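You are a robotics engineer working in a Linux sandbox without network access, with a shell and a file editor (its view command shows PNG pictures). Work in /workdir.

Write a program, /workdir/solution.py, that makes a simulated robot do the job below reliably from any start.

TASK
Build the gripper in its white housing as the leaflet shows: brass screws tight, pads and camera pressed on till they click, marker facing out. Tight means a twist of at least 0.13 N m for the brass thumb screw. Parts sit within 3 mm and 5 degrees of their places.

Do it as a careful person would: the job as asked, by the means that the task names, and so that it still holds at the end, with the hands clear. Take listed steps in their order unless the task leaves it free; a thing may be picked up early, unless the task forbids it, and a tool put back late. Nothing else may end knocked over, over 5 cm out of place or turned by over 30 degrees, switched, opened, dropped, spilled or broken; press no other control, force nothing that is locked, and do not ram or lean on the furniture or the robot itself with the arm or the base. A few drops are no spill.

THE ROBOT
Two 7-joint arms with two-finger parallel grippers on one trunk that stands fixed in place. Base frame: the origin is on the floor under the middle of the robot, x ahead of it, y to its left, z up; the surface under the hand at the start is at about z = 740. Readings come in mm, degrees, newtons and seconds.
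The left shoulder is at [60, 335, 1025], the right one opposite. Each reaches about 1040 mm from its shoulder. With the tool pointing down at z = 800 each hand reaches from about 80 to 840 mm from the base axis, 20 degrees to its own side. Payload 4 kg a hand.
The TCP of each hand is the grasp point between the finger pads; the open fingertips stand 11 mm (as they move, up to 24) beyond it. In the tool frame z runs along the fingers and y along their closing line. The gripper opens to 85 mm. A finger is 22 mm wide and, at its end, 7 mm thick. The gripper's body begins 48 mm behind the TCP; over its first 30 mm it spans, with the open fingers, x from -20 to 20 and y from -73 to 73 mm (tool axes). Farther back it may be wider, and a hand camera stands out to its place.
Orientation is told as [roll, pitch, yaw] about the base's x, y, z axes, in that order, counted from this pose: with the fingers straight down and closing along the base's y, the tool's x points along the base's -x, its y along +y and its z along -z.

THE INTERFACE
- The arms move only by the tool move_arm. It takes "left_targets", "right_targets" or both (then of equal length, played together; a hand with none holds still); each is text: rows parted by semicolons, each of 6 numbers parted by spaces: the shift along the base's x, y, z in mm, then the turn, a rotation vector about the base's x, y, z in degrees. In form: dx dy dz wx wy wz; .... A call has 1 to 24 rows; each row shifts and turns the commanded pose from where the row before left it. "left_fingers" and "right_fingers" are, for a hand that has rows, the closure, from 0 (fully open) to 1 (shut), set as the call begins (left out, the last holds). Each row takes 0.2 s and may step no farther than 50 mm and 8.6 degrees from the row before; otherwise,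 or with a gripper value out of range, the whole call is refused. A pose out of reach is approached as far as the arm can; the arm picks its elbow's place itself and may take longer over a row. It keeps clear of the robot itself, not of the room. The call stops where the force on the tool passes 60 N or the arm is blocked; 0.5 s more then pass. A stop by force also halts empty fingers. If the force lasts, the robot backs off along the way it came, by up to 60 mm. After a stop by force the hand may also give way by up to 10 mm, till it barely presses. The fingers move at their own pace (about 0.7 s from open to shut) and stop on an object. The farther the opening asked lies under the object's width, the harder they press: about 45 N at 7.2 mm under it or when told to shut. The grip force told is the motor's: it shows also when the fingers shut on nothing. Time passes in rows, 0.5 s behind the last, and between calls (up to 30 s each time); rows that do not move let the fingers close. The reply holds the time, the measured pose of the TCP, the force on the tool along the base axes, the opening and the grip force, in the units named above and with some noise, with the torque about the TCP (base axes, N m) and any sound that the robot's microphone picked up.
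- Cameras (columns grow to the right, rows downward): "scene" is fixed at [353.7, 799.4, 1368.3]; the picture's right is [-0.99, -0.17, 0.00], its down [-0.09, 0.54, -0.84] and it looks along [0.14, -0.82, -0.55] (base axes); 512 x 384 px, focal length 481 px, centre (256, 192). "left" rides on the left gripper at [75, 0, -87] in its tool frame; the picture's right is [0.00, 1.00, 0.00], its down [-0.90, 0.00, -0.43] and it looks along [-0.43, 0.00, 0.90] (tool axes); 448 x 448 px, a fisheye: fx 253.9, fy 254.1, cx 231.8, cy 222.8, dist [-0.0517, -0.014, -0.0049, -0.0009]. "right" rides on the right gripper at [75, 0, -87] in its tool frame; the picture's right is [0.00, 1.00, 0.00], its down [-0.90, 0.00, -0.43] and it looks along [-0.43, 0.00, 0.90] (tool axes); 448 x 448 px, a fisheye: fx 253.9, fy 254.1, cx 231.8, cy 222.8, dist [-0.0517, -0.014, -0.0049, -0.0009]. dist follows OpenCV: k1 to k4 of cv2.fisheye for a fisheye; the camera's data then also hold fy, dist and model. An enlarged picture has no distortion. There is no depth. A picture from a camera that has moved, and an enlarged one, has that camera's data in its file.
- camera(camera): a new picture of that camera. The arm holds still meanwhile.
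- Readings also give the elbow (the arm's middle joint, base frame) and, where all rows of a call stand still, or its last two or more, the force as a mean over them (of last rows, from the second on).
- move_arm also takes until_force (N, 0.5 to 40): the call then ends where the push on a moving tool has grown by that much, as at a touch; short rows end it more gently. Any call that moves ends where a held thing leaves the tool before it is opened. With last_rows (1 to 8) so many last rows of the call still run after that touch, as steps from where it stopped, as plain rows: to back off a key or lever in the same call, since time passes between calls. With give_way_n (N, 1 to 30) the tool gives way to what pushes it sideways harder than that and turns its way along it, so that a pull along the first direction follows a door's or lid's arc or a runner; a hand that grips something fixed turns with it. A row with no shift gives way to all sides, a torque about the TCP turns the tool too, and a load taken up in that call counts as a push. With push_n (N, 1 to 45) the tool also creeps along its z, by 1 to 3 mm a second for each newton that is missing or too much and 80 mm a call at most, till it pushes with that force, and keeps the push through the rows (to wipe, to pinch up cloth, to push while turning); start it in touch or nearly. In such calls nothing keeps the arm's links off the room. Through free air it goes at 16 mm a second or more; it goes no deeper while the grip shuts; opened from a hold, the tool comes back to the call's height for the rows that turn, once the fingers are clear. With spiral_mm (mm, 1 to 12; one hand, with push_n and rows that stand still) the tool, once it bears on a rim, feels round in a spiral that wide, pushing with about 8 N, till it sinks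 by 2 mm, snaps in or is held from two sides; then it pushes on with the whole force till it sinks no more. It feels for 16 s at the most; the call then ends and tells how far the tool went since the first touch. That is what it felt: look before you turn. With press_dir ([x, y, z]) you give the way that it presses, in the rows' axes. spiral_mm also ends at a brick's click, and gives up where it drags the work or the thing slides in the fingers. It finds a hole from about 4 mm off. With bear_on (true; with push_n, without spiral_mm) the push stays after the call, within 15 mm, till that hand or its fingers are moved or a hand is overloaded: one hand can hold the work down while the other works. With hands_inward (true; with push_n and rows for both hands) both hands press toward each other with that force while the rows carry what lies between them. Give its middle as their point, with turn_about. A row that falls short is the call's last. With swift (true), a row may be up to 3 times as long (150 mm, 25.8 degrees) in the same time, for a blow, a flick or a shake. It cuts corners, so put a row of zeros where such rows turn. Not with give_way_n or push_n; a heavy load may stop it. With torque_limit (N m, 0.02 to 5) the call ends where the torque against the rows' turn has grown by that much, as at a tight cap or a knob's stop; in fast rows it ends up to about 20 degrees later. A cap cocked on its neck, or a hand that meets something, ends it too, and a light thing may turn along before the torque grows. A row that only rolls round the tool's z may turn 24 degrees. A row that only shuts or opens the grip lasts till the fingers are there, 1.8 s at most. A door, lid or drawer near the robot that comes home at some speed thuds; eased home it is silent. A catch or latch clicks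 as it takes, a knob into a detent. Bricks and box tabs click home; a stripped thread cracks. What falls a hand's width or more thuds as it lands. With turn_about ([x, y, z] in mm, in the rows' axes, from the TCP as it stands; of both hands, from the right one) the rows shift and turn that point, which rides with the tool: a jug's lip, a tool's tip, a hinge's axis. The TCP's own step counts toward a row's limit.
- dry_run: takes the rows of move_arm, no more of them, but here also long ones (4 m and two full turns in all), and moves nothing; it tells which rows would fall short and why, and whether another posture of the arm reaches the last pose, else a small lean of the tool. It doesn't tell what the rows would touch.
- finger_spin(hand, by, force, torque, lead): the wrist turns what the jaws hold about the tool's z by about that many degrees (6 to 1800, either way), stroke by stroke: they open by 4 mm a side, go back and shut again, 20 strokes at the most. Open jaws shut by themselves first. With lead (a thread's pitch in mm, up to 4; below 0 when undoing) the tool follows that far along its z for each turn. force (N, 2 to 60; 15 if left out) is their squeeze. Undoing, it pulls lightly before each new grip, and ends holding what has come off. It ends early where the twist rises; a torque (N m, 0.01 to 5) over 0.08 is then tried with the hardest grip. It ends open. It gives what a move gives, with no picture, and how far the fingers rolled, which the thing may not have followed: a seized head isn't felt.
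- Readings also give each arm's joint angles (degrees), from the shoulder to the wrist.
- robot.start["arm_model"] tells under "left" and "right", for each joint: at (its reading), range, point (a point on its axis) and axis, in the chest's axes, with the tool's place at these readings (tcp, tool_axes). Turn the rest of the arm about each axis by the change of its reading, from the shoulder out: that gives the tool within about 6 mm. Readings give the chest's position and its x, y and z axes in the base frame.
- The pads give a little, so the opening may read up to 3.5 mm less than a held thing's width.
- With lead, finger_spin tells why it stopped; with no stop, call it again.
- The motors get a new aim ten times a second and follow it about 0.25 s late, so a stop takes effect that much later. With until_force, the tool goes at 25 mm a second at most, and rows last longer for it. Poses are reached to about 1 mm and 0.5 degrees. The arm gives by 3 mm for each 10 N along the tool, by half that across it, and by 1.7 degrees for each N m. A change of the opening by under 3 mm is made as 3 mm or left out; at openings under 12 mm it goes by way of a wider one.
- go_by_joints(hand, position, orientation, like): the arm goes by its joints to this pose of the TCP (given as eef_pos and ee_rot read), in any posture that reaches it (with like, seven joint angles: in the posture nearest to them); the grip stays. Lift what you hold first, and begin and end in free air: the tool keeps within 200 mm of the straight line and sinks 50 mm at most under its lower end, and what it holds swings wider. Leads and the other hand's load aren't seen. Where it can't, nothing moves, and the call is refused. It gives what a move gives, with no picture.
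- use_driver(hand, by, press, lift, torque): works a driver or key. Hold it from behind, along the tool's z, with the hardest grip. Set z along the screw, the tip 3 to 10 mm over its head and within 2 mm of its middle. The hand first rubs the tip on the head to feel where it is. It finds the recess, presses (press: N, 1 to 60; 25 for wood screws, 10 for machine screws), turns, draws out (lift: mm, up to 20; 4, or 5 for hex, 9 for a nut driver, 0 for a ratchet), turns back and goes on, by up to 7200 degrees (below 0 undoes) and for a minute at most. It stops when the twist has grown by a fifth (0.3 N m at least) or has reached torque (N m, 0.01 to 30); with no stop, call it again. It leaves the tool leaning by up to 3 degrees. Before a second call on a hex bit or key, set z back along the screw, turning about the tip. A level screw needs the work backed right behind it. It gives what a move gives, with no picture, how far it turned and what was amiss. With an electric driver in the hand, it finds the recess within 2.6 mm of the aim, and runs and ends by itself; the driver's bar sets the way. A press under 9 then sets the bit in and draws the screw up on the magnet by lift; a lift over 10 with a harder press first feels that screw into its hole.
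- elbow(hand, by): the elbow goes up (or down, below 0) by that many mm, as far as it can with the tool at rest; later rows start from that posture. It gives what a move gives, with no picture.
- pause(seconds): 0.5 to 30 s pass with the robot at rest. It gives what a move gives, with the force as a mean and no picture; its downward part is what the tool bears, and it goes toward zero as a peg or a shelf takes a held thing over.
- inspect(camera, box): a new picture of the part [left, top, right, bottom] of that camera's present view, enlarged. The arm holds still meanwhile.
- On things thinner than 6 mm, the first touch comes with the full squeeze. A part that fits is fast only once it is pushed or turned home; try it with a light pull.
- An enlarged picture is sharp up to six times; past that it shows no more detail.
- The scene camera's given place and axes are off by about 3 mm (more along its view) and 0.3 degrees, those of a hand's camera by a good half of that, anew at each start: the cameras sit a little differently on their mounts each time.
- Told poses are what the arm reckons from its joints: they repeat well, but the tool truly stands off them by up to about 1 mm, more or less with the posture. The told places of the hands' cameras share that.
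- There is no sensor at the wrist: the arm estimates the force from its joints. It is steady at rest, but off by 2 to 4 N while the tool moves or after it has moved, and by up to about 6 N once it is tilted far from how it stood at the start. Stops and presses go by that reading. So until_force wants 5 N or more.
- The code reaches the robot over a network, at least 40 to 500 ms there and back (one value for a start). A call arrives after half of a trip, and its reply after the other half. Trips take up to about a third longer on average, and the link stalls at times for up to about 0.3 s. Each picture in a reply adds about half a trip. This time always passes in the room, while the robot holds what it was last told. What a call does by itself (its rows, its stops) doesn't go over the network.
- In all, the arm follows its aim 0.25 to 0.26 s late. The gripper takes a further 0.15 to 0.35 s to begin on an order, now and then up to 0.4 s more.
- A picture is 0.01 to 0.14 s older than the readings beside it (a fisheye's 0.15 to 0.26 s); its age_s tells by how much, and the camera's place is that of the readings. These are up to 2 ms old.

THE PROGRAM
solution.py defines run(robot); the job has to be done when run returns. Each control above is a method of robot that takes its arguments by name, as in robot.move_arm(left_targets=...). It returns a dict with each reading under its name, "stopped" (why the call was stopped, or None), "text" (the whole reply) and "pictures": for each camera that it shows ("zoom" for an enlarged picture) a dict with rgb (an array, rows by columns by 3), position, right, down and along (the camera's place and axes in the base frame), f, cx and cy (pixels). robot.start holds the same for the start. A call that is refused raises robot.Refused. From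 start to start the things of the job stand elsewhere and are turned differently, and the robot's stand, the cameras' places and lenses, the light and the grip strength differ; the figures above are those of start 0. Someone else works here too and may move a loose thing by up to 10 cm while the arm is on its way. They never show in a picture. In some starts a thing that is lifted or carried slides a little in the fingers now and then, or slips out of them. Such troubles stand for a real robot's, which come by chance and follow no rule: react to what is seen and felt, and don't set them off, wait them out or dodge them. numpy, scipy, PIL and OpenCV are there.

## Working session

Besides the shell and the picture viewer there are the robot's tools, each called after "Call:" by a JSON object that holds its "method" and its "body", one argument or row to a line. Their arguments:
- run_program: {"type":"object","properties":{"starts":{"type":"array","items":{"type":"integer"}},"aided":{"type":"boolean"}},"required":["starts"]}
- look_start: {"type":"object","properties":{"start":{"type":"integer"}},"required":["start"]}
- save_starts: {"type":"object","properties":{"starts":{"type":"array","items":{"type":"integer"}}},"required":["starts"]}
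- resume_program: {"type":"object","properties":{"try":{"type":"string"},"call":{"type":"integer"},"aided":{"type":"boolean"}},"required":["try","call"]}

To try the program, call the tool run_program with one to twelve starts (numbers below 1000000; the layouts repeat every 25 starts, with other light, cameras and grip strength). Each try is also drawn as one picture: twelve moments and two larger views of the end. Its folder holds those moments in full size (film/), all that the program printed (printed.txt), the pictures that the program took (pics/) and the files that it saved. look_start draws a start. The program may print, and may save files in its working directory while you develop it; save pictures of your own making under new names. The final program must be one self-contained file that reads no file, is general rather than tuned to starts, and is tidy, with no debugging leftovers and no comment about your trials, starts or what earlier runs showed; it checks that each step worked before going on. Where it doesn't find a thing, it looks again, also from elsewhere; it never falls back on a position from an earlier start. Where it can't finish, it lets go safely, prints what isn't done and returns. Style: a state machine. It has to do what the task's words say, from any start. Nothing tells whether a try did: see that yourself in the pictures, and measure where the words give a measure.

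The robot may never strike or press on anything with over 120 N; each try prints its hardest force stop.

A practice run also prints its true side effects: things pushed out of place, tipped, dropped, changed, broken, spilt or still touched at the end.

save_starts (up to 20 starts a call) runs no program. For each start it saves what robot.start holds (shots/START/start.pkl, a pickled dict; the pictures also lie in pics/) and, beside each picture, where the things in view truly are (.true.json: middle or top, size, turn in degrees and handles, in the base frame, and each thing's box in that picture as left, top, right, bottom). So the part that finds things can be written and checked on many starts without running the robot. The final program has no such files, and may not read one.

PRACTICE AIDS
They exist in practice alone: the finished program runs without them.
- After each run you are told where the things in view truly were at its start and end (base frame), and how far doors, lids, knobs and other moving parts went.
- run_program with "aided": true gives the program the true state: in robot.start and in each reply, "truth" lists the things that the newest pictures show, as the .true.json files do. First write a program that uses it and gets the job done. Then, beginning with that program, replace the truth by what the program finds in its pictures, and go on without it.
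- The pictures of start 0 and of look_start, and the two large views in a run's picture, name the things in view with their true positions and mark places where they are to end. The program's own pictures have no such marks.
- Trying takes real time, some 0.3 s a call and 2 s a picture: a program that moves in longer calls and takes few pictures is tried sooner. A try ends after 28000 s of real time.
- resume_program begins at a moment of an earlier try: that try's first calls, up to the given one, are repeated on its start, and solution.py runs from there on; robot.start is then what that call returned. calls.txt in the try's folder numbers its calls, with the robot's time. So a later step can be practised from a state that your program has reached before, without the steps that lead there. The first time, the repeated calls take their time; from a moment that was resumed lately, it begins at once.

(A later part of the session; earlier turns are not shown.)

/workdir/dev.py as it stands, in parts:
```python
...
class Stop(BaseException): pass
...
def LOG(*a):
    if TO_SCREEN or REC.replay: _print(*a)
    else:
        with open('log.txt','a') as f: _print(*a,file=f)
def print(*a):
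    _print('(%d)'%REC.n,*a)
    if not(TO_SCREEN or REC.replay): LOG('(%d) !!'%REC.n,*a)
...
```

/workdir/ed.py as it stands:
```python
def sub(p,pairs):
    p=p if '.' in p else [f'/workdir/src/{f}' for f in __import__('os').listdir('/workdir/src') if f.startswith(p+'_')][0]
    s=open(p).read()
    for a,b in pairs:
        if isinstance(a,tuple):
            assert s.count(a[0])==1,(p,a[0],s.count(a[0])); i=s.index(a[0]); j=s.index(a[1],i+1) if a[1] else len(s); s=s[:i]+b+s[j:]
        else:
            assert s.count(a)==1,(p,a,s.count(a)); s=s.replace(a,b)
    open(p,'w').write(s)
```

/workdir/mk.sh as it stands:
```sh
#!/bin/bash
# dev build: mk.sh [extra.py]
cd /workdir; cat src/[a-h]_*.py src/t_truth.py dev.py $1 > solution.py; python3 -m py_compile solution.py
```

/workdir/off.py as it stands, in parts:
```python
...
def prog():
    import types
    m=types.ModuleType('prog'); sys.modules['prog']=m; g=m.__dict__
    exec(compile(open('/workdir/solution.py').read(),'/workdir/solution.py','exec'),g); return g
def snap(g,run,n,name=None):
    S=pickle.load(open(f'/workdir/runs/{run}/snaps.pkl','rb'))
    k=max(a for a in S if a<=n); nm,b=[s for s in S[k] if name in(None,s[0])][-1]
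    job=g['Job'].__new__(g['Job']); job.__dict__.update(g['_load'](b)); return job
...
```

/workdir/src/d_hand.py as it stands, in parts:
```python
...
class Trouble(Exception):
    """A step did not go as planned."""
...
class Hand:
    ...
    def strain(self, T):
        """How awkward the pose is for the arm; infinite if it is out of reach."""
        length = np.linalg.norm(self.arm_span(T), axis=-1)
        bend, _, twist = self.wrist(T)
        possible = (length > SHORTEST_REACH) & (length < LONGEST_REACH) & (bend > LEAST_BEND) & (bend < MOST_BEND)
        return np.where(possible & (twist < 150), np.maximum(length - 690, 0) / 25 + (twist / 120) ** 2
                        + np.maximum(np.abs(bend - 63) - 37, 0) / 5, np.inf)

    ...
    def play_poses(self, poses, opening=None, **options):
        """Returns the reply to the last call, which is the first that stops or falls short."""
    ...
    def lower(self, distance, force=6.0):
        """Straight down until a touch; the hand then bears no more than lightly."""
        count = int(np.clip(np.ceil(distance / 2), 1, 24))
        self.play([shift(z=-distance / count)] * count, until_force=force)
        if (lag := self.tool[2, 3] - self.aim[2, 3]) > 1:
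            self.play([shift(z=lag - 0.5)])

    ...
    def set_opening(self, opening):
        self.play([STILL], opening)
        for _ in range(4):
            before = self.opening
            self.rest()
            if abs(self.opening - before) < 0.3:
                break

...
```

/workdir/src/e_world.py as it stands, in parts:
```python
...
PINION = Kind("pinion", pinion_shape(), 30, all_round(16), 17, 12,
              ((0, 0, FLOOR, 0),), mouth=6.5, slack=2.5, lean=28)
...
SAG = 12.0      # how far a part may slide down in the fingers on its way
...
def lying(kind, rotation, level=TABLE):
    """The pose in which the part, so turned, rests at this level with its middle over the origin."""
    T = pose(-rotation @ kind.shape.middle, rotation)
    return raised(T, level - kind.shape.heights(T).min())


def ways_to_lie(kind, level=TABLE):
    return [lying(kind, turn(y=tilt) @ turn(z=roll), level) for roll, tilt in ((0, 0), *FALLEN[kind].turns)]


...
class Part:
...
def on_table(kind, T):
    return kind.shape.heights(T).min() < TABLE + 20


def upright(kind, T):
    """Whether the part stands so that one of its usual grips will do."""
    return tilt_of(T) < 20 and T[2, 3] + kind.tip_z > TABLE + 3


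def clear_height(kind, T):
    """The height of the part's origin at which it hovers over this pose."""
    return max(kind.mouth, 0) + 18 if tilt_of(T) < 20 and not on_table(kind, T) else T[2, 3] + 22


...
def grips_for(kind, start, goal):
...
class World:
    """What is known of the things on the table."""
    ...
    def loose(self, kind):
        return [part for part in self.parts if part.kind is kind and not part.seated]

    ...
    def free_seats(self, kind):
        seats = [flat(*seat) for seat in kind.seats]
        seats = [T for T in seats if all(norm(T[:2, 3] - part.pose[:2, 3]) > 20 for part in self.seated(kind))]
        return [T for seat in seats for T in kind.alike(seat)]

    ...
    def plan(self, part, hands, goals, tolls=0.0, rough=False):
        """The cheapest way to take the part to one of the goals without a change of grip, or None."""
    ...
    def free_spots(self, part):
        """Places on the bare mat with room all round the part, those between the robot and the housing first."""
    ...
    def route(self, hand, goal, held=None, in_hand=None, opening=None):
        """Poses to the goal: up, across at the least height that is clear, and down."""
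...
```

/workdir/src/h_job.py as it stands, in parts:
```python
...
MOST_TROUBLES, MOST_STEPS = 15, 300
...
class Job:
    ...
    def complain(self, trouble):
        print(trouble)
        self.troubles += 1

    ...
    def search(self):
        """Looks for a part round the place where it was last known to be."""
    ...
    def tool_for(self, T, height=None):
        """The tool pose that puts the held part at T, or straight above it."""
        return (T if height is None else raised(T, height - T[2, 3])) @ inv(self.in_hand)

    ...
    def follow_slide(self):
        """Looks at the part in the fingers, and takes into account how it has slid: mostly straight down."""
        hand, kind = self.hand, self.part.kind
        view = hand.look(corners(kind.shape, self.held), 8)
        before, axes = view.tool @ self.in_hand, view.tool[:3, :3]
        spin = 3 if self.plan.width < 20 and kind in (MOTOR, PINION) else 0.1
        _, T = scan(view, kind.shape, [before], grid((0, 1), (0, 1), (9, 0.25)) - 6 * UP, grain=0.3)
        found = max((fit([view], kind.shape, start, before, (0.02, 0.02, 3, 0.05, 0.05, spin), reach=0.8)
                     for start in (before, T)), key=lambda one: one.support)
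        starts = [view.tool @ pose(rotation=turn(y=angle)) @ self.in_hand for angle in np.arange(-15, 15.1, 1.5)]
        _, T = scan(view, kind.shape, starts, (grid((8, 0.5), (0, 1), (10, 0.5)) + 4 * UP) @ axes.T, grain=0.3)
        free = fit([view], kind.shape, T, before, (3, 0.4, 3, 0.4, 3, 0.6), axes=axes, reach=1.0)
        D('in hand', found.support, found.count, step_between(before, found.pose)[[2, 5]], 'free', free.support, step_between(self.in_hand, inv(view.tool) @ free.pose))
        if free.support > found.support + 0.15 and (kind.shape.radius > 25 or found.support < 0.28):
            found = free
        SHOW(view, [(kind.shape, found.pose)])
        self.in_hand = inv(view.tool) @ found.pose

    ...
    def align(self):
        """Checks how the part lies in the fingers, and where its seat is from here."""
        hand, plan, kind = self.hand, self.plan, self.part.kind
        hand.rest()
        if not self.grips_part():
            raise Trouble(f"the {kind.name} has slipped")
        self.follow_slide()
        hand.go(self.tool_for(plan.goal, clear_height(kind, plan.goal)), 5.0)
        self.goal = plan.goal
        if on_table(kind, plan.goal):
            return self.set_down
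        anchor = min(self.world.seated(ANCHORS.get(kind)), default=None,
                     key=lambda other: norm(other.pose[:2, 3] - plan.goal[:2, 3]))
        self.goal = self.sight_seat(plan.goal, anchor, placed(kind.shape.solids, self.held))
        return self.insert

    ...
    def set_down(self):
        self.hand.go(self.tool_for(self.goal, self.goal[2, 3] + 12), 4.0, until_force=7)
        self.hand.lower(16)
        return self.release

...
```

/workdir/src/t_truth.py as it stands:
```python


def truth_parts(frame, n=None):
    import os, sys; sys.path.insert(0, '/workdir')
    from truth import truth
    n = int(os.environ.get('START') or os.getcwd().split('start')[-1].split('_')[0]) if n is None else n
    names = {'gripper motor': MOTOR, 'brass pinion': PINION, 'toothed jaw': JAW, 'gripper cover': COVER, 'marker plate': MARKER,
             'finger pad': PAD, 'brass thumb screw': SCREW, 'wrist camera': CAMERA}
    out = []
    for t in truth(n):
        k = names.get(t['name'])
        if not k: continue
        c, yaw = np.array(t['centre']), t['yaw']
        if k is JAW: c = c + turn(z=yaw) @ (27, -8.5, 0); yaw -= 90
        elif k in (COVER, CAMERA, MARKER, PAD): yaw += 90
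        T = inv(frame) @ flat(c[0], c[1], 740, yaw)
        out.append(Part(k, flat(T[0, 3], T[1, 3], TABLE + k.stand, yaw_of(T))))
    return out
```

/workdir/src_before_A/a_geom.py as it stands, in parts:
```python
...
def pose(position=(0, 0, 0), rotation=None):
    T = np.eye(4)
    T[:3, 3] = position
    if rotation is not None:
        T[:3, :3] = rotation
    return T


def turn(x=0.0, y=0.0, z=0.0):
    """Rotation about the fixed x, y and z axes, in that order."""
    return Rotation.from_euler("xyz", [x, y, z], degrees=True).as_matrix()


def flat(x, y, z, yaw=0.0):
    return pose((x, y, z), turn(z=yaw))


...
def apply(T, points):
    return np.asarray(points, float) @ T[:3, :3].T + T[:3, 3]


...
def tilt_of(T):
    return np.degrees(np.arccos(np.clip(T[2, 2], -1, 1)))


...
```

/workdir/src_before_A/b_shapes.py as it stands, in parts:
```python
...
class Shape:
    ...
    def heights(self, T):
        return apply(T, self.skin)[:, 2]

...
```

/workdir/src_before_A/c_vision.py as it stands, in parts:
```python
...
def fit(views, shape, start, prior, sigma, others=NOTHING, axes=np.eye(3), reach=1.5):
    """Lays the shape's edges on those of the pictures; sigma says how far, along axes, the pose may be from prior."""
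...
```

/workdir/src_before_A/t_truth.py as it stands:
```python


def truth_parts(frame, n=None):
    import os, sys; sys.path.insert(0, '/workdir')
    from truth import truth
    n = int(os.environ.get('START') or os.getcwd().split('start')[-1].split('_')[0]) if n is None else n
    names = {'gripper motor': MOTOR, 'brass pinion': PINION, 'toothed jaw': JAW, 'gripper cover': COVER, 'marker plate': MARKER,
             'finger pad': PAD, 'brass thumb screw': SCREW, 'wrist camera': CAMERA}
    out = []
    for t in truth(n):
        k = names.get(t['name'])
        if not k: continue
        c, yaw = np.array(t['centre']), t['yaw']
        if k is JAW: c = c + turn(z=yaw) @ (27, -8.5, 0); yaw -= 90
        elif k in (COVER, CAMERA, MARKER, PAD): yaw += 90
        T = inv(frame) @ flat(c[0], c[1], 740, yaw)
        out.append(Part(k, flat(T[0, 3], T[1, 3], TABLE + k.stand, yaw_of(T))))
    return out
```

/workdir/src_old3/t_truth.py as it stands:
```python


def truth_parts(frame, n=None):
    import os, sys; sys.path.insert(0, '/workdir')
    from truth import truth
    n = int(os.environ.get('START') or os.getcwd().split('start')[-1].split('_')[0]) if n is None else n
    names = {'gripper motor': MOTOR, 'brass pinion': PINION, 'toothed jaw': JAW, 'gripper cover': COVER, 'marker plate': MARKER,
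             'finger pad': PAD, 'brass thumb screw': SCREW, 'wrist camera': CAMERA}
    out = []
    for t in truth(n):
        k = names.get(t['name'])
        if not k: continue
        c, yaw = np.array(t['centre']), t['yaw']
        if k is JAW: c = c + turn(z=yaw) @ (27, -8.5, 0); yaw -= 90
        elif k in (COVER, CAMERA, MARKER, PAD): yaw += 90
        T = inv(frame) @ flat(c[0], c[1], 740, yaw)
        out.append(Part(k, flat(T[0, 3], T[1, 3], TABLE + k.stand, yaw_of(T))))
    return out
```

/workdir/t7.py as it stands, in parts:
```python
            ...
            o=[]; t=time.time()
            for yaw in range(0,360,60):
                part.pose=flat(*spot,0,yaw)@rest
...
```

Call:
{"method": "resume_program", "body": {
  "try": "runs/032_start57",
  "call": 159
}}

```text
start 57: the program ran to its end; ended at 2917 s after 1080 calls; force stops 0; side effects: none; picture: runs/033_start57/film.png
truly, at the start (base frame, mm): gripper motor middle [691.0, 102.0, 764.0], turned 80.0 degrees; brass pinion middle [708.0, -61.0, 750.0], turned 146.0 degrees; toothed jaw middle [559.0, 191.0, 773.0], turned 171.0 degrees; toothed jaw middle [479.0, 161.0, 773.0], turned 106.0 degrees; gripper cover middle [679.0, -194.0, 754.0], turned -83.0 degrees; marker plate middle [535.0, 4.0, 774.0], turned -93.0 degrees; finger pad middle [462.0, -26.0, 751.0], turned 65.0 degrees; finger pad middle [388.0, -66.0, 751.0], turned 65.0 degrees; brass thumb screw middle [480.0, -275.0, 753.0], turned 178.0 degrees; brass thumb screw middle [415.0, -272.0, 753.0], turned -13.0 degrees; wrist camera middle [673.0, 194.0, 753.0], turned 69.0 degrees; cover screw holder middle [585.0, -200.0, 747.0], turned -90.0 degrees; cover rest middle [679.0, -194.0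, 746.0], turned -83.0 degrees; marker plate holder middle [535.0, 4.0, 747.0], turned -93.0 degrees; white home button middle [505.0, 355.0, 747.0], turned -90.0 degrees; black grip button middle [505.0, 415.0, 747.0], turned -90.0 degrees
truly, at the end (base frame, mm): gripper motor middle [615.0, -20.0, 800.0], turned 0.0 degrees; brass pinion middle [425.0, 31.0, 753.0], turned -143.0 degrees; toothed jaw middle [559.0, 191.0, 773.0], turned 171.0 degrees; toothed jaw middle [479.0, 161.0, 773.0], turned 106.0 degrees; gripper cover middle [679.0, -194.0, 754.0], turned -83.0 degrees; marker plate middle [535.0, 4.0, 774.0], turned -93.0 degrees; finger pad middle [462.0, -26.0, 751.0], turned 65.0 degrees; finger pad middle [388.0, -66.0, 751.0], turned 65.0 degrees; brass thumb screw middle [480.0, -275.0, 753.0], turned 178.0 degrees; brass thumb screw middle [415.0, -272.0, 753.0], turned -13.0 degrees; wrist camera middle [673.0, 194.0, 753.0], turned 69.0 degrees; black ring light middle [470.0, -487.0, 747.0], turned -90.0 degrees; blue camera body middle [367.0, -610.0, 761.0], turned -80.0 degrees; green run button middle [505.0, 475.0, 747.0], turned -90.0 degrees; black grip button middle [505.0, 415.0, 747.0], turned -90.0 degrees; white home button middle [505.0, 355.0, 747.0], turned -90.0 degrees
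(589) the pinion has slipped
(1230) not done: pinion, jaw, jaw, cover, screw, screw, pad, pad, camera, marker plate
(1239) real 2549 s, cpu 904 s
```

```bash
cd /workdir; cut -c1-200 runs/033_start57/log.txt | sed 's/world jaw.*mar -80,24 |/world/' | head -50; grep -c plan runs/033_start57/log.txt; grep plan runs/033_start57/log.txt | cut -c1-120 | head -40
```

```text
(159) plan pinion right 6.54 0.0 [-183.8    43.48  -61.89] -75.64 lean 118.59
(162) sight 0.98 0.39 109 [ 0.19 -0.05 -0.14  0.01 -0.02  0.63]
(165) sight 0.96 0.4 104 [ 0.15  0.2  -0.06  0.01 -0.01  0.35]
(169) gripped 20.9 33.3 0.19 83 [ 0.12  0.36  0.03  0.08 -0.53  0.16]
(174) in hand 0.24 83 [-0.92 -0.05] free 0.23 [ 7.45 -0.35  4.25  0.06 -3.72  0.24]
(192) world pin -183,41 (off 288) tilt 94 missing []
(192) plan pinion right 2.74 -0.0 [-182.83   42.71  -64.21] -118.89 lean 93.94
(195) sight 0.98 0.64 115 [ 0.22 -0.5   0.05  0.   -0.02  0.15]
(198) sight 0.99 0.67 104 [-0.12  0.25 -0.13 -0.   -0.01 -0.04]
(202) gripped 20.9 32.4 0.59 56 [ 0.72 -0.24 -0.48  0.7  -0.37  4.81]
(206) in hand 0.55 55 [-0.15 -0.01] free 0.56 [ 0.9  -0.1  -0.75  0.2   1.24  0.42]
(224) world pin -184,44 (off 290) tilt 94 missing []
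(224) plan pinion right 2.85 -0.0 [-183.45   42.14  -64.23] -124.1 lean 93.75
(227) sight 0.94 0.66 124 [ 0.19 -0.35 -0.26  0.01  0.    0.04]
(230) sight 0.94 0.8 136 [-0.46 -0.03 -0.22  0.02  0.01  0.28]
(234) gripped 20.9 32.8 0.75 61 [ 1.05 -0.75 -0.48  0.43 -0.45  8.33]
(238) in hand 0.7 57 [-0.06  0.06] free 0.88 [-0.44  0.04  0.57 -0.1   0.06 -0.13]
(256) world pin -183,43 (off 288) tilt 90 missing []
(256) plan pinion right 2.85 -0.0 [-158.94 -108.27  -64.97] -143.79 lean 90.0
(259) sight 0.93 0.48 139 [-0.46  0.02 -0.05  0.02  0.03 -0.21]
(262) sight 0.94 0.52 109 [-0.77 -0.29  0.17  0.01 -0.01  0.34]
(266) gripped 20.9 32.3 0.47 104 [-0.47 -0.97 -0.01 -0.32 -0.69 -4.31]
(270) in hand 0.53 104 [-0.1   0.02] free 0.6 [-5.94  0.17  9.99 -0.43 -8.27  0.26]
(288) world pin -158,-108 (off 259) tilt 90 missing []
(288) plan pinion right 2.76 -0.0 [-159.21 -108.46  -64.97] -145.55 lean 90.01
(291) sight 0.92 0.49 139 [-0.25  0.01 -0.07  0.02  0.03  0.02]
(294) sight 0.98 0.61 118 [-0.82 -0.56  0.07  0.02 -0.    0.3 ]
(298) gripped 20.9 32.9 0.65 102 [-0.8  -0.52  0.09 -0.76  0.06 -3.92]
(302) in hand 0.56 103 [ 0.02 -0.1 ] free 0.62 [-8.31  0.1  11.53 -0.7  -9.01 -0.8 ]
(320) world pin -159,-108 (off 261) tilt 90 missing []
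(320) plan pinion right 2.73 -0.0 [-159.3  -108.52  -64.97] -146.17 lean 90.01
(323) sight 0.93 0.54 139 [-0.66  0.04 -0.07  0.02  0.03 -0.02]
(326) sight 0.96 0.6 123 [-0.6  -0.37  0.03  0.03  0.    0.21]
(330) gripped 20.9 32.4 0.57 102 [-0.15 -0.62  0.12 -0.92 -0.13 -3.55]
(334) in hand 0.47 103 [0.04 0.04] free 0.62 [-6.71  0.1   9.96 -0.62 -7.42 -0.5 ]
(352) world pin -158,-108 (off 260) tilt 90 missing []
(352) plan pinion right 2.69 -0.0 [-159.44 -108.61  -64.97] -147.14 lean 90.0
(355) sight 0.91 0.6 139 [-0.48  0.17 -0.11  0.02  0.03 -0.04]
(358) sight 0.99 0.59 133 [-0.84 -0.43 -0.02  0.03  0.    0.19]
(362) gripped 20.9 32.7 0.54 102 [-0.41 -1.11  0.13 -0.75  0.13 -2.1 ]
(366) in hand 0.59 103 [ 0.04 -0.01] free 0.68 [-7.94  0.13  6.39  0.19  8.96 -0.16]
(384) world pin -160,-108 (off 262) tilt 93 missing []
(384) plan pinion right 2.72 -0.0 [-159.72 -108.76  -64.3 ] -134.55 lean 93.5
(387) sight 1.0 0.53 124 [ 0.21 -0.43  0.03 -0.01 -0.03  0.25]
(390) sight 0.99 0.58 113 [-0.1   0.47  0.02 -0.01 -0.02 -0.23]
(394) gripped 20.9 32.8 0.57 58 [ 0.9  -0.59 -0.44  0.44 -0.52  2.28]
(398) in hand 0.5 62 [-0.24 -0.02] free 0.6 [ 0.71 -0.26 -0.38  1.09  1.45  1.  ]
(416) world pin -160,-108 (off 261) tilt 90 missing []
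(416) plan pinion right 2.69 -0.0 [-160.32 -109.12  -64.97] -152.77 lean 90.01
(419) sight 0.9 0.53 148 [-0.31  0.18  0.01 -0.01  0.   -0.04]
34
(159) plan pinion right 6.54 0.0 [-183.8    43.48  -61.89] -75.64 lean 118.59
(192) plan pinion right 2.74 -0.0 [-182.83   42.71  -64.21] -118.89 lean 93.94
(224) plan pinion right 2.85 -0.0 [-183.45   42.14  -64.23] -124.1 lean 93.75
(256) plan pinion right 2.85 -0.0 [-158.94 -108.27  -64.97] -143.79 lean 90.0
(288) plan pinion right 2.76 -0.0 [-159.21 -108.46  -64.97] -145.55 lean 90.01
(320) plan pinion right 2.73 -0.0 [-159.3  -108.52  -64.97] -146.17 lean 90.01
(352) plan pinion right 2.69 -0.0 [-159.44 -108.61  -64.97] -147.14 lean 90.0
(384) plan pinion right 2.72 -0.0 [-159.72 -108.76  -64.3 ] -134.55 lean 93.5
(416) plan pinion right 2.69 -0.0 [-160.32 -109.12  -64.97] -152.77 lean 90.01
(448) plan pinion right 2.77 -0.0 [-160.6  -109.26  -64.98] -154.61 lean 90.0
(480) plan pinion right 2.8 -0.0 [-160.72 -109.31  -64.97] -155.25 lean 90.02
(512) plan pinion right 2.87 -0.0 [-160.83 -109.34  -64.24] -143.24 lean 93.88
(544) plan pinion right 2.87 -0.0 [-181.97   43.64  -64.97] -128.31 lean 90.02
(576) plan pinion right 2.77 -0.0 [-182.2    43.35  -64.97] -130.42 lean 90.0
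(605) plan pinion left 3.54 -0.0 [-232.9    44.47  -61.89] -67.22 lean 118.59
(639) plan pinion left 3.48 -0.0 [-232.94   44.09  -61.85] -76.29 lean 116.13
(671) plan pinion left 3.46 -0.0 [-233.11   43.83  -61.88] -78.72 lean 115.53
(703) plan pinion left 3.44 -0.0 [-233.32   43.66  -61.86] -79.67 lean 116.04
(735) plan pinion left 3.44 -0.0 [-233.55   43.45  -61.84] -19.91 lean 116.27
(767) plan pinion left 3.45 -0.0 [-233.84   43.14  -61.9 ] -75.82 lean 115.9
(799) plan pinion left 3.42 -0.0 [-233.56   43.45  -61.89] -79.51 lean 116.39
(831) plan pinion left 3.44 -0.0 [-233.78   43.24  -61.88] -74.88 lean 116.32
(863) plan pinion left 3.43 -0.0 [-233.39   43.6   -61.88] -79.17 lean 116.18
(895) plan pinion left 3.44 -0.0 [-233.63   43.29  -61.9 ] -73.8 lean 115.46
(927) plan pinion left 3.43 -0.0 [-233.33   43.7   -61.89] -15.38 lean 116.4
(959) plan pinion left 3.42 -0.0 [-233.49   43.55  -61.87] -79.33 lean 116.55
(991) plan pinion left 3.43 -0.0 [-233.59   43.4   -61.9 ] -80.33 lean 116.16
(1023) plan pinion left 3.44 -0.0 [-233.75   43.26  -61.88] -74.62 lean 116.24
(1055) plan pinion left 3.42 -0.0 [-233.43   43.54  -61.9 ] -16.81 lean 116.0
(1087) plan pinion left 3.43 -0.0 [-233.46   43.57  -61.83] -19.01 lean 116.53
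(1119) plan pinion right 3.43 -0.0 [-183.63   43.09  -62.02] -76.51 lean 113.59
(1153) plan pinion right 2.59 -0.0 [-182.83   42.67  -64.87] -136.38 lean 89.83
(1186) plan pinion right 2.75 -0.0 [-182.95   42.59  -64.21] -119.78 lean 93.9
(1218) plan pinion right 2.86 -0.0 [-183.51   42.09  -64.22] -128.44 lean 93.82
```

```bash
cd /workdir && cat > t12.py <<'EOF'
import off,sys,time,numpy as np
g=off.prog(); np.set_printoptions(precision=2,suppress=True,linewidth=170)
globals().update({k:v for k,v in g.items() if k[0]!='_' and k!='print'})
job=off.snap(g,'033_start57',256,'choose'); W=job.world; part=W.loose(PINION)[0]; kind=PINION
print('spots',W.free_spots(part))
print('pose',part.pose, kind.shape.heights(part.pose).min())
others=World(); others.parts, others.fixtures, others.mat = [p for p in W.parts if p is not part], W.fixtures, W.mat
places = [flat(*spot, 0, yaw) for spot in W.free_spots(part)[:20:4] for yaw in range(0, 360, 30)]
for rest in ways_to_lie(kind):
    goals=[T@rest for T in places]
    o=grips_for(kind,part.pose,goals[0])
    on=[others.plan(Part(kind,G),job.hands,W.free_seats(kind)) for G in goals]
    print(tilt_of(rest),'grips',len(o[0]) if o else 0,'onward',sum(p is not None for p in on),'of',len(goals), 'plan',W.plan(part,job.hands,goals) is not None)
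    if o:
        for T,w,c in zip(*o): print('    ',w,round(c,1),round(180-tilt_of(part.pose@T)),round(180-tilt_of(rest@T)),[float(h.strain(part.pose@T)) for h in job.hands])
EOF
timeout 300 python3 t12.py | cut -c1-200 | head -70
```

```text
spots [array([-190.,   50.]), array([-140.,  -75.]), array([-140.,   75.]), array([-215.,   25.]), array([-165.,  -75.]), array([-165.,   75.]), array([-115.,  -75.]), array([-215.,   50.]), array([-1
pose [[  -0.21   -0.78   -0.59 -182.96]
 [  -0.15   -0.57    0.81   42.51]
 [  -0.97    0.26    0.    -65.06]
 [   0.      0.      0.      1.  ]] -78.5831537086452
0.0 grips 0 onward 60 of 60 plan False
89.99999999999999 grips 40 onward 0 of 60 plan True
     28 11.8 42 42 [0.2694437044860146, 2.014504461347769]
     28 10.5 38 38 [0.3026846045820388, 0.03181390727580786]
     28 9.0 33 33 [0.3392718030028157, 0.03407709657605552]
     28 7.6 29 29 [0.38077133558121506, 0.037607765410698754]
     28 6.7 25 25 [0.42574866611023277, 0.04245680386566929]
     28 5.9 21 21 [0.47734514774909437, 0.04986355427710705]
     28 5.3 18 18 [0.5286269690214761, 0.05944408734862554]
     28 4.9 16 16 [0.585255030303879, 0.07438304658559072]
     28 4.7 15 15 [0.6433719834520744, 0.09721310149382817]
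     28 4.9 16 16 [0.7016369760694908, 0.13329161047543497]
     28 5.3 18 18 [0.7585516410603266, 0.19424582857723122]
     28 5.9 21 21 [0.8099451861169342, 1.202851374781916]
     28 6.7 25 25 [0.8621761947785554, inf]
     28 7.6 29 29 [0.9075135625074952, inf]
     28 9.0 33 33 [0.9494820803100849, inf]
     28 10.5 38 38 [0.9863175630664351, inf]
     28 11.8 42 42 [1.0195228748532554, inf]
     28 13.1 47 47 [1.0474766299170124, inf]
     28 14.6 52 52 [1.0700970139060737, inf]
     28 16.3 56 56 [1.0873338709400946, inf]
     28 11.8 42 42 [0.24038011267130469, inf]
     28 10.5 38 38 [0.2569119062956225, inf]
     28 9.0 33 33 [0.27624094711721014, inf]
     28 7.6 29 29 [0.29960837468767243, inf]
     28 6.7 25 25 [0.32657289333611944, inf]
     28 5.9 21 21 [0.3600365441343193, 1.8191934095045301]
     28 5.3 18 18 [0.39570553584422746, 1.122045973337835]
     28 4.9 16 16 [0.4387237693260869, 1.2880179030036842]
     28 4.7 15 15 [0.4870578204491076, 1.4118426329390132]
     28 4.9 16 16 [0.5401961481104589, 1.5061853814273989]
     28 5.3 18 18 [0.5974248414795823, inf]
     28 5.9 21 21 [0.654640072312203, inf]
     28 6.7 25 25 [0.7182661004172213, inf]
     28 7.6 29 29 [0.7795711788637045, inf]
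     28 9.0 33 33 [0.8418605099680762, inf]
     28 10.5 38 38 [0.9021812143285235, inf]
     28 11.8 42 42 [0.962204692524739, inf]
     28 13.1 47 47 [1.0191555587973908, inf]
     28 14.6 52 52 [1.0724354385619839, inf]
     28 16.3 56 56 [1.1216236844330156, inf]
118.60000000000001 grips 29 onward 0 of 60 plan True
     28 8.8 42 17 [0.2694437044860146, 2.014504461347769]
     28 8.0 38 14 [0.3026846045820388, 0.03181390727580786]
     28 6.9 33 13 [0.3392718030028157, 0.03407709657605552]
     28 6.2 29 14 [0.38077133558121506, 0.037607765410698754]
     28 5.9 25 16 [0.42574866611023277, 0.04245680386566929]
     28 5.8 21 19 [0.47734514774909437, 0.04986355427710705]
     28 5.8 18 23 [0.5286269690214761, 0.05944408734862554]
     28 6.1 16 28 [0.5832266607001452, 0.07362500009224564]
     28 6.6 15 32 [0.6412879611425025, 0.09570043049728325]
     28 7.2 16 37 [0.697153738013797, 0.1299946417087194]
     28 8.1 18 41 [0.7530233670933807, 0.18792313692522616]
     28 9.1 21 46 [0.8077616366565202, 1.1452686779460128]
     28 10.2 25 51 [0.8593055783097973, inf]
     28 11.5 29 56 [0.9064773054512563, inf]
     28 9.7 21 46 [0.36254361633571974, 1.7024506181801806]
     28 8.1 18 41 [0.3997157971277367, 1.137420067983428]
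     28 7.2 16 37 [0.44228175682909554, 1.2983515511384178]
     28 6.6 15 32 [0.4888742477528788, 1.4176358452040245]
     28 6.1 16 28 [0.5421483236934629, 1.5096071865093907]
     28 5.8 18 23 [0.5974248414795823, inf]
     28 5.8 21 19 [0.654640072312203, inf]
     28 5.9 25 16 [0.7182661004172213, inf]
```

```bash
cd /workdir && (timeout 500 python3 t7.py 032_start25 pin mot jaw > t7a.txt 2>&1 & timeout 500 python3 t7.py 032_start25 scr pad cam mar > t7b.txt 2>&1; wait; cat t7a.txt t7b.txt)
```

```text
motor [-215.    0.] tilt 90 R0l39/50(13) R0r30/59(14) R0r30/59(14) R89r0/0(16) R0l40/50(12) R0l35/54(12) 75 s
pinion [-115.  -50.] tilt 90 - - - - - - 121 s
pinion [-115.  -50.] tilt 119 - - - - - - 134 s
pinion [-115.  -50.] tilt 180 - - - - - - 143 s
jaw [-215.   50.] tilt 107 R106r26/26(26) - R0r56/50(15) R106r26/26(26) R0l46/59(15) R0r46/59(15) 22 s
screw [-140.    0.] tilt 65 r5/59(13) r19/45(10) r5/59(12) l14/50(11) l35/30(9) r39/24(9) 1 s
screw [-140.    0.] tilt 90 R65l0/24(15) r30/59(19) r54/35(17) R65r10/15(13) l30/59(14) r30/59(14) 11 s
screw [-140.    0.] tilt 180 R110l35/35(12) R110l35/35(12) R110l34/35(12) R110l35/35(12) R110l35/35(12) R110l34/35(12) 4 s
pad [-140.    0.] tilt 90 R89l0/0(14) R89r0/0(14) R0r44/45(16) R89r0/0(13) R0l40/50(12) R0r39/50(12) 22 s
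pad [-140.    0.] tilt 90 R89l0/0(14) R89r0/0(14) R0r30/59(18) R89r0/0(14) R0l40/50(13) R0r39/50(13) 24 s
pad [-140.    0.] tilt 180 R89l35/55(26) R89l54/35(24) R89r40/50(25) R89l35/55(26) R89l54/35(24) R89r40/50(25) 29 s
camera [-140.    0.] tilt 90 R89r0/0(13) R89r0/0(13) R89l0/0(14) R89r0/0(13) R0l40/50(12) R0r39/50(13) 23 s
camera [-140.    0.] tilt 90 R89l0/0(13) R89r0/0(13) R0r44/45(17) R89r0/0(13) R0l54/35(12) R0r44/45(12) 36 s
camera [-140.    0.] tilt 180 R89l35/55(24) R89l50/40(24) R89r40/50(24) R89l35/55(24) R89l50/40(24) R89r40/50(24) 26 s
marker plate [-140.  -25.] tilt 90 R89l0/0(15) R0l39/50(14) R0r44/45(14) R89r0/0(15) R0l45/45(13) R0r44/45(14) 17 s
marker plate [-140.  -25.] tilt 90 R89r0/0(15) R0l39/50(14) R0r44/45(14) R89r0/0(15) R0l45/45(13) R0r44/45(14) 26 s
```

```bash
cd /workdir && cat > e3.py <<'EOF'
from ed import sub
sub('e',[
("((0, 16, 0, 11, 20), (0, 28, 0, 0, 10))),","((-15, 27, 3, 0, 10), (0, 28, 0, 0, 10), (15, 27, 3, 0, 10))),"),
('''            goals = [T @ rest for T in places]
            onward = [[others.plan(Part(kind, goal), hands, *end) for end in ends] for goal in goals]
            tolls = [min((plan.cost for plan in plans if plan), default=np.inf) for plans in onward]
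''','''            onward = [[others.plan(Part(kind, T @ rest), hands, *end) for end in ends] for T in places]
            tolls = [min((plan.cost for plan in plans if plan), default=np.inf) for plans in onward]
            if kind is PINION and upright(kind, rest) and not upright(kind, part.pose):
                rest = lying(kind, turn(y=35) @ turn(z=15))     # from there it rights itself
            goals = [T @ rest for T in places]
'''),
])
sub('h',[
('''                self.plan, self.part = min(options, key=lambda option: option[0].cost)
''','''                self.plan, self.part = min(options, key=lambda option: option[0].cost)
                if self.plan.rough:
                    self.complain(f"there is no proper grip on the {kind.name} where it lies")
'''),
])
EOF
python3 e3.py && ./mk.sh x.py && sed -i 's/for yaw in range(0,360,60):/for yaw in range(0,360,int(__import__("os").environ.get("STEP",60))):/' t7.py && (timeout 280 python3 t7.py 032_start25 pin > t7a.txt 2>&1 & STEP=72 timeout 280 python3 t7.py 032_start25 jaw > t7b.txt 2>&1; wait; cat t7a.txt t7b.txt)
```

```text
pinion [-115.  -50.] tilt 90 R34l20/35(9) R34l20/35(8) R34l14/40(7) R34l20/35(7) R34l35/20(7) R35r20/35(8) 129 s
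pinion [-115.  -50.] tilt 119 R89l8/20(12) R89l18/10(12) R34r43/40(12) R34l28/54(14) R34l43/40(12) R34r28/54(16) 137 s
jaw [-215.   50.] tilt 107 R106r26/26(26) R0l46/59(21) R0r56/50(15) R0l46/59(15) R0l46/59(17) 11 s
jaw [-215.   50.] tilt 90 R0r39/50(19) R0r35/55(14) R0r40/50(14) R0l39/50(14) R0l39/50(14) 8 s
jaw [-215.   50.] tilt 90 R0l41/54(18) R0l53/39(14) R0r53/39(14) R89r27/27(22) R89l27/27(21) 27 s
```

```bash
cd /workdir && cat > x3.py <<'EOF'
RESUME=('032_start57',159,'choose'); WATCHDOG=500
_ch=Job.choose
def choose(job):
    if sum(p.fast for p in job.world.parts)>=2 or job.troubles>5: raise Stop()
    return _ch(job)
Job.choose=choose
EOF
./mk.sh x3.py
```

```text
(no output)
```

Call:
{"method": "resume_program", "body": {
  "try": "runs/032_start57",
  "call": 159
}}

```text
start 57: the program ran to its end; ended at 549 s after 97 calls; force stops 0; side effects: none; picture: runs/034_start57/film.png
truly, at the start (base frame, mm): gripper motor middle [691.0, 102.0, 764.0], turned 80.0 degrees; brass pinion middle [708.0, -61.0, 750.0], turned 146.0 degrees; toothed jaw middle [559.0, 191.0, 773.0], turned 171.0 degrees; toothed jaw middle [479.0, 161.0, 773.0], turned 106.0 degrees; gripper cover middle [679.0, -194.0, 754.0], turned -83.0 degrees; marker plate middle [535.0, 4.0, 774.0], turned -93.0 degrees; finger pad middle [462.0, -26.0, 751.0], turned 65.0 degrees; finger pad middle [388.0, -66.0, 751.0], turned 65.0 degrees; brass thumb screw middle [480.0, -275.0, 753.0], turned 178.0 degrees; brass thumb screw middle [415.0, -272.0, 753.0], turned -13.0 degrees; wrist camera middle [673.0, 194.0, 753.0], turned 69.0 degrees; cover screw holder middle [585.0, -200.0, 747.0], turned -90.0 degrees; cover rest middle [679.0, -194.0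, 746.0], turned -83.0 degrees; marker plate holder middle [535.0, 4.0, 747.0], turned -93.0 degrees; white home button middle [505.0, 355.0, 747.0], turned -90.0 degrees; black grip button middle [505.0, 415.0, 747.0], turned -90.0 degrees
truly, at the end (base frame, mm): gripper motor middle [615.0, -20.0, 800.0], turned 0.0 degrees; brass pinion middle [616.0, -20.0, 818.0], turned 30.0 degrees; toothed jaw middle [559.0, 191.0, 773.0], turned 171.0 degrees; toothed jaw middle [479.0, 161.0, 773.0], turned 106.0 degrees; gripper cover middle [679.0, -194.0, 754.0], turned -83.0 degrees; marker plate middle [535.0, 4.0, 774.0], turned -93.0 degrees; finger pad middle [462.0, -26.0, 751.0], turned 65.0 degrees; finger pad middle [388.0, -66.0, 751.0], turned 65.0 degrees; brass thumb screw middle [480.0, -275.0, 753.0], turned 178.0 degrees; brass thumb screw middle [415.0, -272.0, 753.0], turned -13.0 degrees; wrist camera middle [673.0, 194.0, 753.0], turned 69.0 degrees; marker plate holder middle [535.0, 4.0, 747.0], turned -93.0 degrees; cover screw holder middle [585.0, -200.0, 747.0], turned -90.0 degrees; cover rest middle [679.0, -194.0, 746.0], turned -83.0 degrees; gripper leaflet middle [895.0, 27.0, 873.0], turned -90.0 degrees; green run button middle [505.0, 475.0, 747.0], turned -90.0 degrees
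(159) there is no proper grip on the pinion where it lies
(256) STOP
(256) real 211 s, cpu 75 s
```

```bash
cd /workdir; cut -c1-200 runs/034_start57/log.txt | sed 's/world jaw.*mar -80,24 |/world/' | head -50
```

```text
(159) !! there is no proper grip on the pinion where it lies
(159) plan pinion right 6.54 0.0 [-183.8    43.48  -61.89] -75.64 lean 118.59
(162) sight 0.98 0.4 109 [ 0.17  0.05 -0.1   0.01 -0.01  0.35]
(165) sight 0.98 0.4 104 [ 0.22 -0.16 -0.03  0.01 -0.    0.92]
(169) gripped 20.9 32.9 0.27 83 [ 0.42  0.13  0.1   0.02 -0.05  0.67]
(174) in hand 0.18 79 [-11.02  -0.03] free 0.28 [ 5.01 -0.07  7.03  0.01  5.4   0.57]
(192) world pin -180,40 (off 285) tilt 90 missing []
(192) plan pinion right 7.62 0.0 [-195.88   75.    -70.74] 18.11 lean 50.0
(195) sight 0.99 0.65 158 [ 0.22 -0.08 -0.12  0.   -0.   -0.01]
(198) sight 0.9 0.61 164 [ 0.27 -0.57  0.01  0.01  0.01 -0.  ]
(202) gripped 26.6 32.6 0.71 142 [ 0.15 -0.71  0.46  0.29  0.28  0.09]
(207) in hand 0.95 118 [0.13 0.05] free 1.0 [ 0.46 -0.08 -0.78  0.13 -0.26  0.05]
(228) world pin -198,75 (off 313) missing []
(228) plan pinion right 0.09 -0.0 [  0.    0.  -10.5] 0.0 lean 0.0
(233) sight 1.01 0.92 118 [-0.34 -0.68 -0.03  0.01  0.01  0.07]
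(236) sight 1.01 0.92 102 [ 0.1  -0.09 -0.06  0.01 -0.01  0.04]
(240) gripped 15.8 32.9 0.89 63 [ 0.08 -0.4   0.05 -0.02  0.18  0.27]
(244) in hand 0.87 62 [-0.04  0.1 ] free 0.87 [ 0.04 -0.11 -0.02  0.26 -0.02  0.13]
(247) anchor 0.75 77 [ 0.16 -0.21  0.11]
(250) lowered [-0.01 -0.17 -0.75 -0.15  0.15 -0.04] [-0.4 -0.2  3.7]
(256) sight 0.87 0.75 114 [ 0.63  0.04 -0.1   0.    0.   -0.33]
(256) !! STOP
(256) !! real 211 s, cpu 75 s
```

```bash
cd /workdir && cat > e4.py <<'EOF'
from ed import sub
sub('h',[
('''        found = max((fit([view], kind.shape, start, before, (0.02, 0.02, 3, 0.05, 0.05, spin), reach=0.8)
                     for start in (before, T)), key=lambda one: one.support)
''','''        found, slid = (fit([view], kind.shape, start, before, (0.02, 0.02, 3, 0.05, 0.05, spin), reach=0.8)
                       for start in (before, T))
        if slid.support > max(found.support, 0.25):
            found = slid
'''),
('''        self.follow_slide()
''','''        if not plan.rough:
            self.follow_slide()
'''),
("        self.hand.lower(16)\n        return self.release","        self.hand.lower(22)\n        return self.release"),
])
EOF
python3 e4.py; for r in runs/02[3-9]* runs/03[0-2]*; do [ -f $r/log.txt ] && { o=$(grep -E "world" $r/log.txt | grep -oE "[a-z]{3} -?[0-9]+,-?[0-9]+( \(off [0-9]+\))? tilt [0-9]+" | sed -E 's/ -?[0-9]+,-?[0-9]+( \(off [0-9]+\))? tilt//' | uniq | tr '\n' ',' | cut -c1-200); d=$(grep -E "TEST DROP|left the tool; the commanded pose is now the measured one$" $r/log.txt | grep -cE "TEST|!!"); echo "$r drops $d: $o"; }; done; grep -h -B6 "!! .*left the tool" runs/02[3-4]*/log.txt runs/03[1-2]*/log.txt | grep -E "plan" | awk '{print $3}' | sort | uniq -c; grep -h "TEST DROP" runs/02[5689]*/log.txt runs/030*/log.txt | sort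 | uniq -c
```

```text
runs/023_start3 drops 1: 
runs/023_start4 drops 0: 
runs/023_start5 drops 0: 
runs/023_start6 drops 0: 
runs/023_start7 drops 0: 
runs/023_start8 drops 0: 
runs/024_start11 drops 0: 
runs/024_start2 drops 1: mot 92,mot 81,
runs/025_start2 drops 0: mot 90,
runs/026_start2 drops 0: mot 90,
runs/027_start11 drops 6: jaw 90,scr 90,
runs/028_start11 drops 4: scr 65,scr 90,scr 65,scr 90,scr 65,pad 90,
runs/029_start11 drops 2: pad 90,
runs/030_start11 drops 2: pad 90,pad 135,pad 90,pad 89,mar 83,mar 89,
runs/031_start32 drops 1: jaw 90,jaw 89,
runs/031_start34 drops 2: 
runs/031_start35 drops 1: pad 90,
runs/032_start25 drops 0: 
runs/032_start28 drops 1: pad 90,
runs/032_start31 drops 0: 
runs/032_start57 drops 1: pin 119,
      1 camera
      1 cover
      1 jaw
      1 motor
      2 pad
      2 pinion
      1 TEST DROP camera
      1 TEST DROP marker plate
      4 TEST DROP pad
      2 TEST DROP screw
```

```bash
cd /workdir && python3 - <<'EOF'
import glob,re
for f in sorted(glob.glob('runs/0[2-3]*/log.txt')):
    plan=None
    for l in open(f):
        if ' plan ' in l: plan=l.split()[2]+' '+l[l.index('['):l.index(']')+1]
        if 'move_a' in l and 'left the tool' in l: print(f[5:16],plan,re.search(r'\[\d+\.\d, .*?\]',l).group(0),re.search(r'row \d+',l).group(0),'thud' in l)
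        if 'has slipped' in l: print(f[5:16],plan,'slipped')
EOF
```

```text
023_start3/ pinion [  0.    0.  -10.5] [733.6, 61.6, 880.2] row 6 True
023_start3/ camera [ 44.    0.  -12.5] [668.6, 30.4, 857.5] row 2 False
023_start4/ camera [ 44.    0.  -12.5] [709.7, -120.3, 855.4] row 1 False
023_start6/ camera [ 44.    0.  -12.5] [659.9, 29.1, 855.5] row 2 False
023_start8/ camera [ 44.    0.  -12.5] [660.9, 30.3, 855.1] row 4 False
024_start11 camera [ 44.    0.  -12.5] [718.6, 30.9, 857.5] row 2 False
024_start2/ motor [  0.    0.  -42.5] [525.7, 137.6, 895.4] row 4 False
030_start11 camera [ 44.    0.  -12.5] [719.1, 31.0, 857.5] row 2 False
031_start32 jaw [  0.  -36.  -10.5] [550.0, 153.7, 962.7] row 11 True
031_start34 cover [0. 0. 0.] [688.6, -241.0, 802.6] row 1 False
031_start34 pad [ 0.  36.  37.5] [399.4, -12.3, 870.5] row 4 False
031_start35 camera [ 44.    0.  -12.5] [637.2, 106.4, 799.8] row 1 False
031_start35 camera [ 44.    0.  -12.5] [669.0, -19.4, 856.6] row 2 False
032_start25 camera [ 44.    0.  -12.5] [669.5, -19.0, 855.8] row 4 False
032_start28 pad [ 0.  36.  37.5] [515.3, -50.6, 933.7] row 16 True
032_start57 pinion [  0.    0.  -10.5] [674.8, -47.3, 892.8] row 8 True
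033_start57 pinion [-182.2    43.35  -64.97] slipped
```

```bash
cd /workdir && cat > x4.py <<'EOF'
WATCHDOG=2700; MOST_TROUBLES=40; MOST_STEPS=700; VERBOSE=False
DROPS={'motor':1,'pinion':2,'jaw':1,'cover':1,'screw':2,'pad':1,'camera':1,'marker plate':1}
_rng=None; _since=[0]
_bring=Job.bring
def bring(job):
    global _rng
    part,hand=job.part,job.hand
    if _rng is None: _rng=np.random.default_rng(int(abs(REC.start['left_eef_pos'][0]*10+np.asarray(REC.start['pictures']['left']['rgb']).sum())))
    if DROPS.get(part.kind.name) and not on_table(part.kind,job.plan.goal):
        DROPS[part.kind.name]-=1
        poses=job.world.route(hand,job.tool_for(job.plan.goal,clear_height(part.kind,job.plan.goal)+SAG),part,job.in_hand)
        k=int(_rng.integers(1,max(2,min(18,len(poses)-4))))
        hand.play_poses(poses[:k]); hand.play_poses(poses[k:k+4],min(hand.opening+12,85)); hand.set_opening(0)
        LOG('TEST DROP',part.kind.name,k,len(poses),np.round(hand.tool[:3,3]))
        _since[0]=job.troubles
        raise Trouble('test: let go')
    return _bring(job)
Job.bring=bring
_ex=Job.examine
def examine(job):
    k=job.part.kind; s=_ex(job)
    LOG('   truth',[(t['centre'],t.get('yaw'),t.get('tilt')) for t in REC.truth if t['name'].endswith(k.name)],'mine',[(np.round(apply(job.hand.frame,p.middle)),round(tilt_of(p.pose))) for p in job.world.loose(k)])
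    return s
Job.examine=examine
def tighten(job):
    job.part.fast=True; return job.choose
Job.tighten=tighten
_ch=Job.choose
def choose(job):
    if job.troubles-_since[0]>7: raise Stop()
    return _ch(job)
Job.choose=choose
_p0=print
def print(*a):
    if any(w in str(a[0]) for w in('STOP','WATCHDOG','not done','real ','no way')): _p0(*a)
    else: LOG('(%d) !!'%REC.n,*a)
EOF
./mk.sh x4.py
```

```text
(no output)
```

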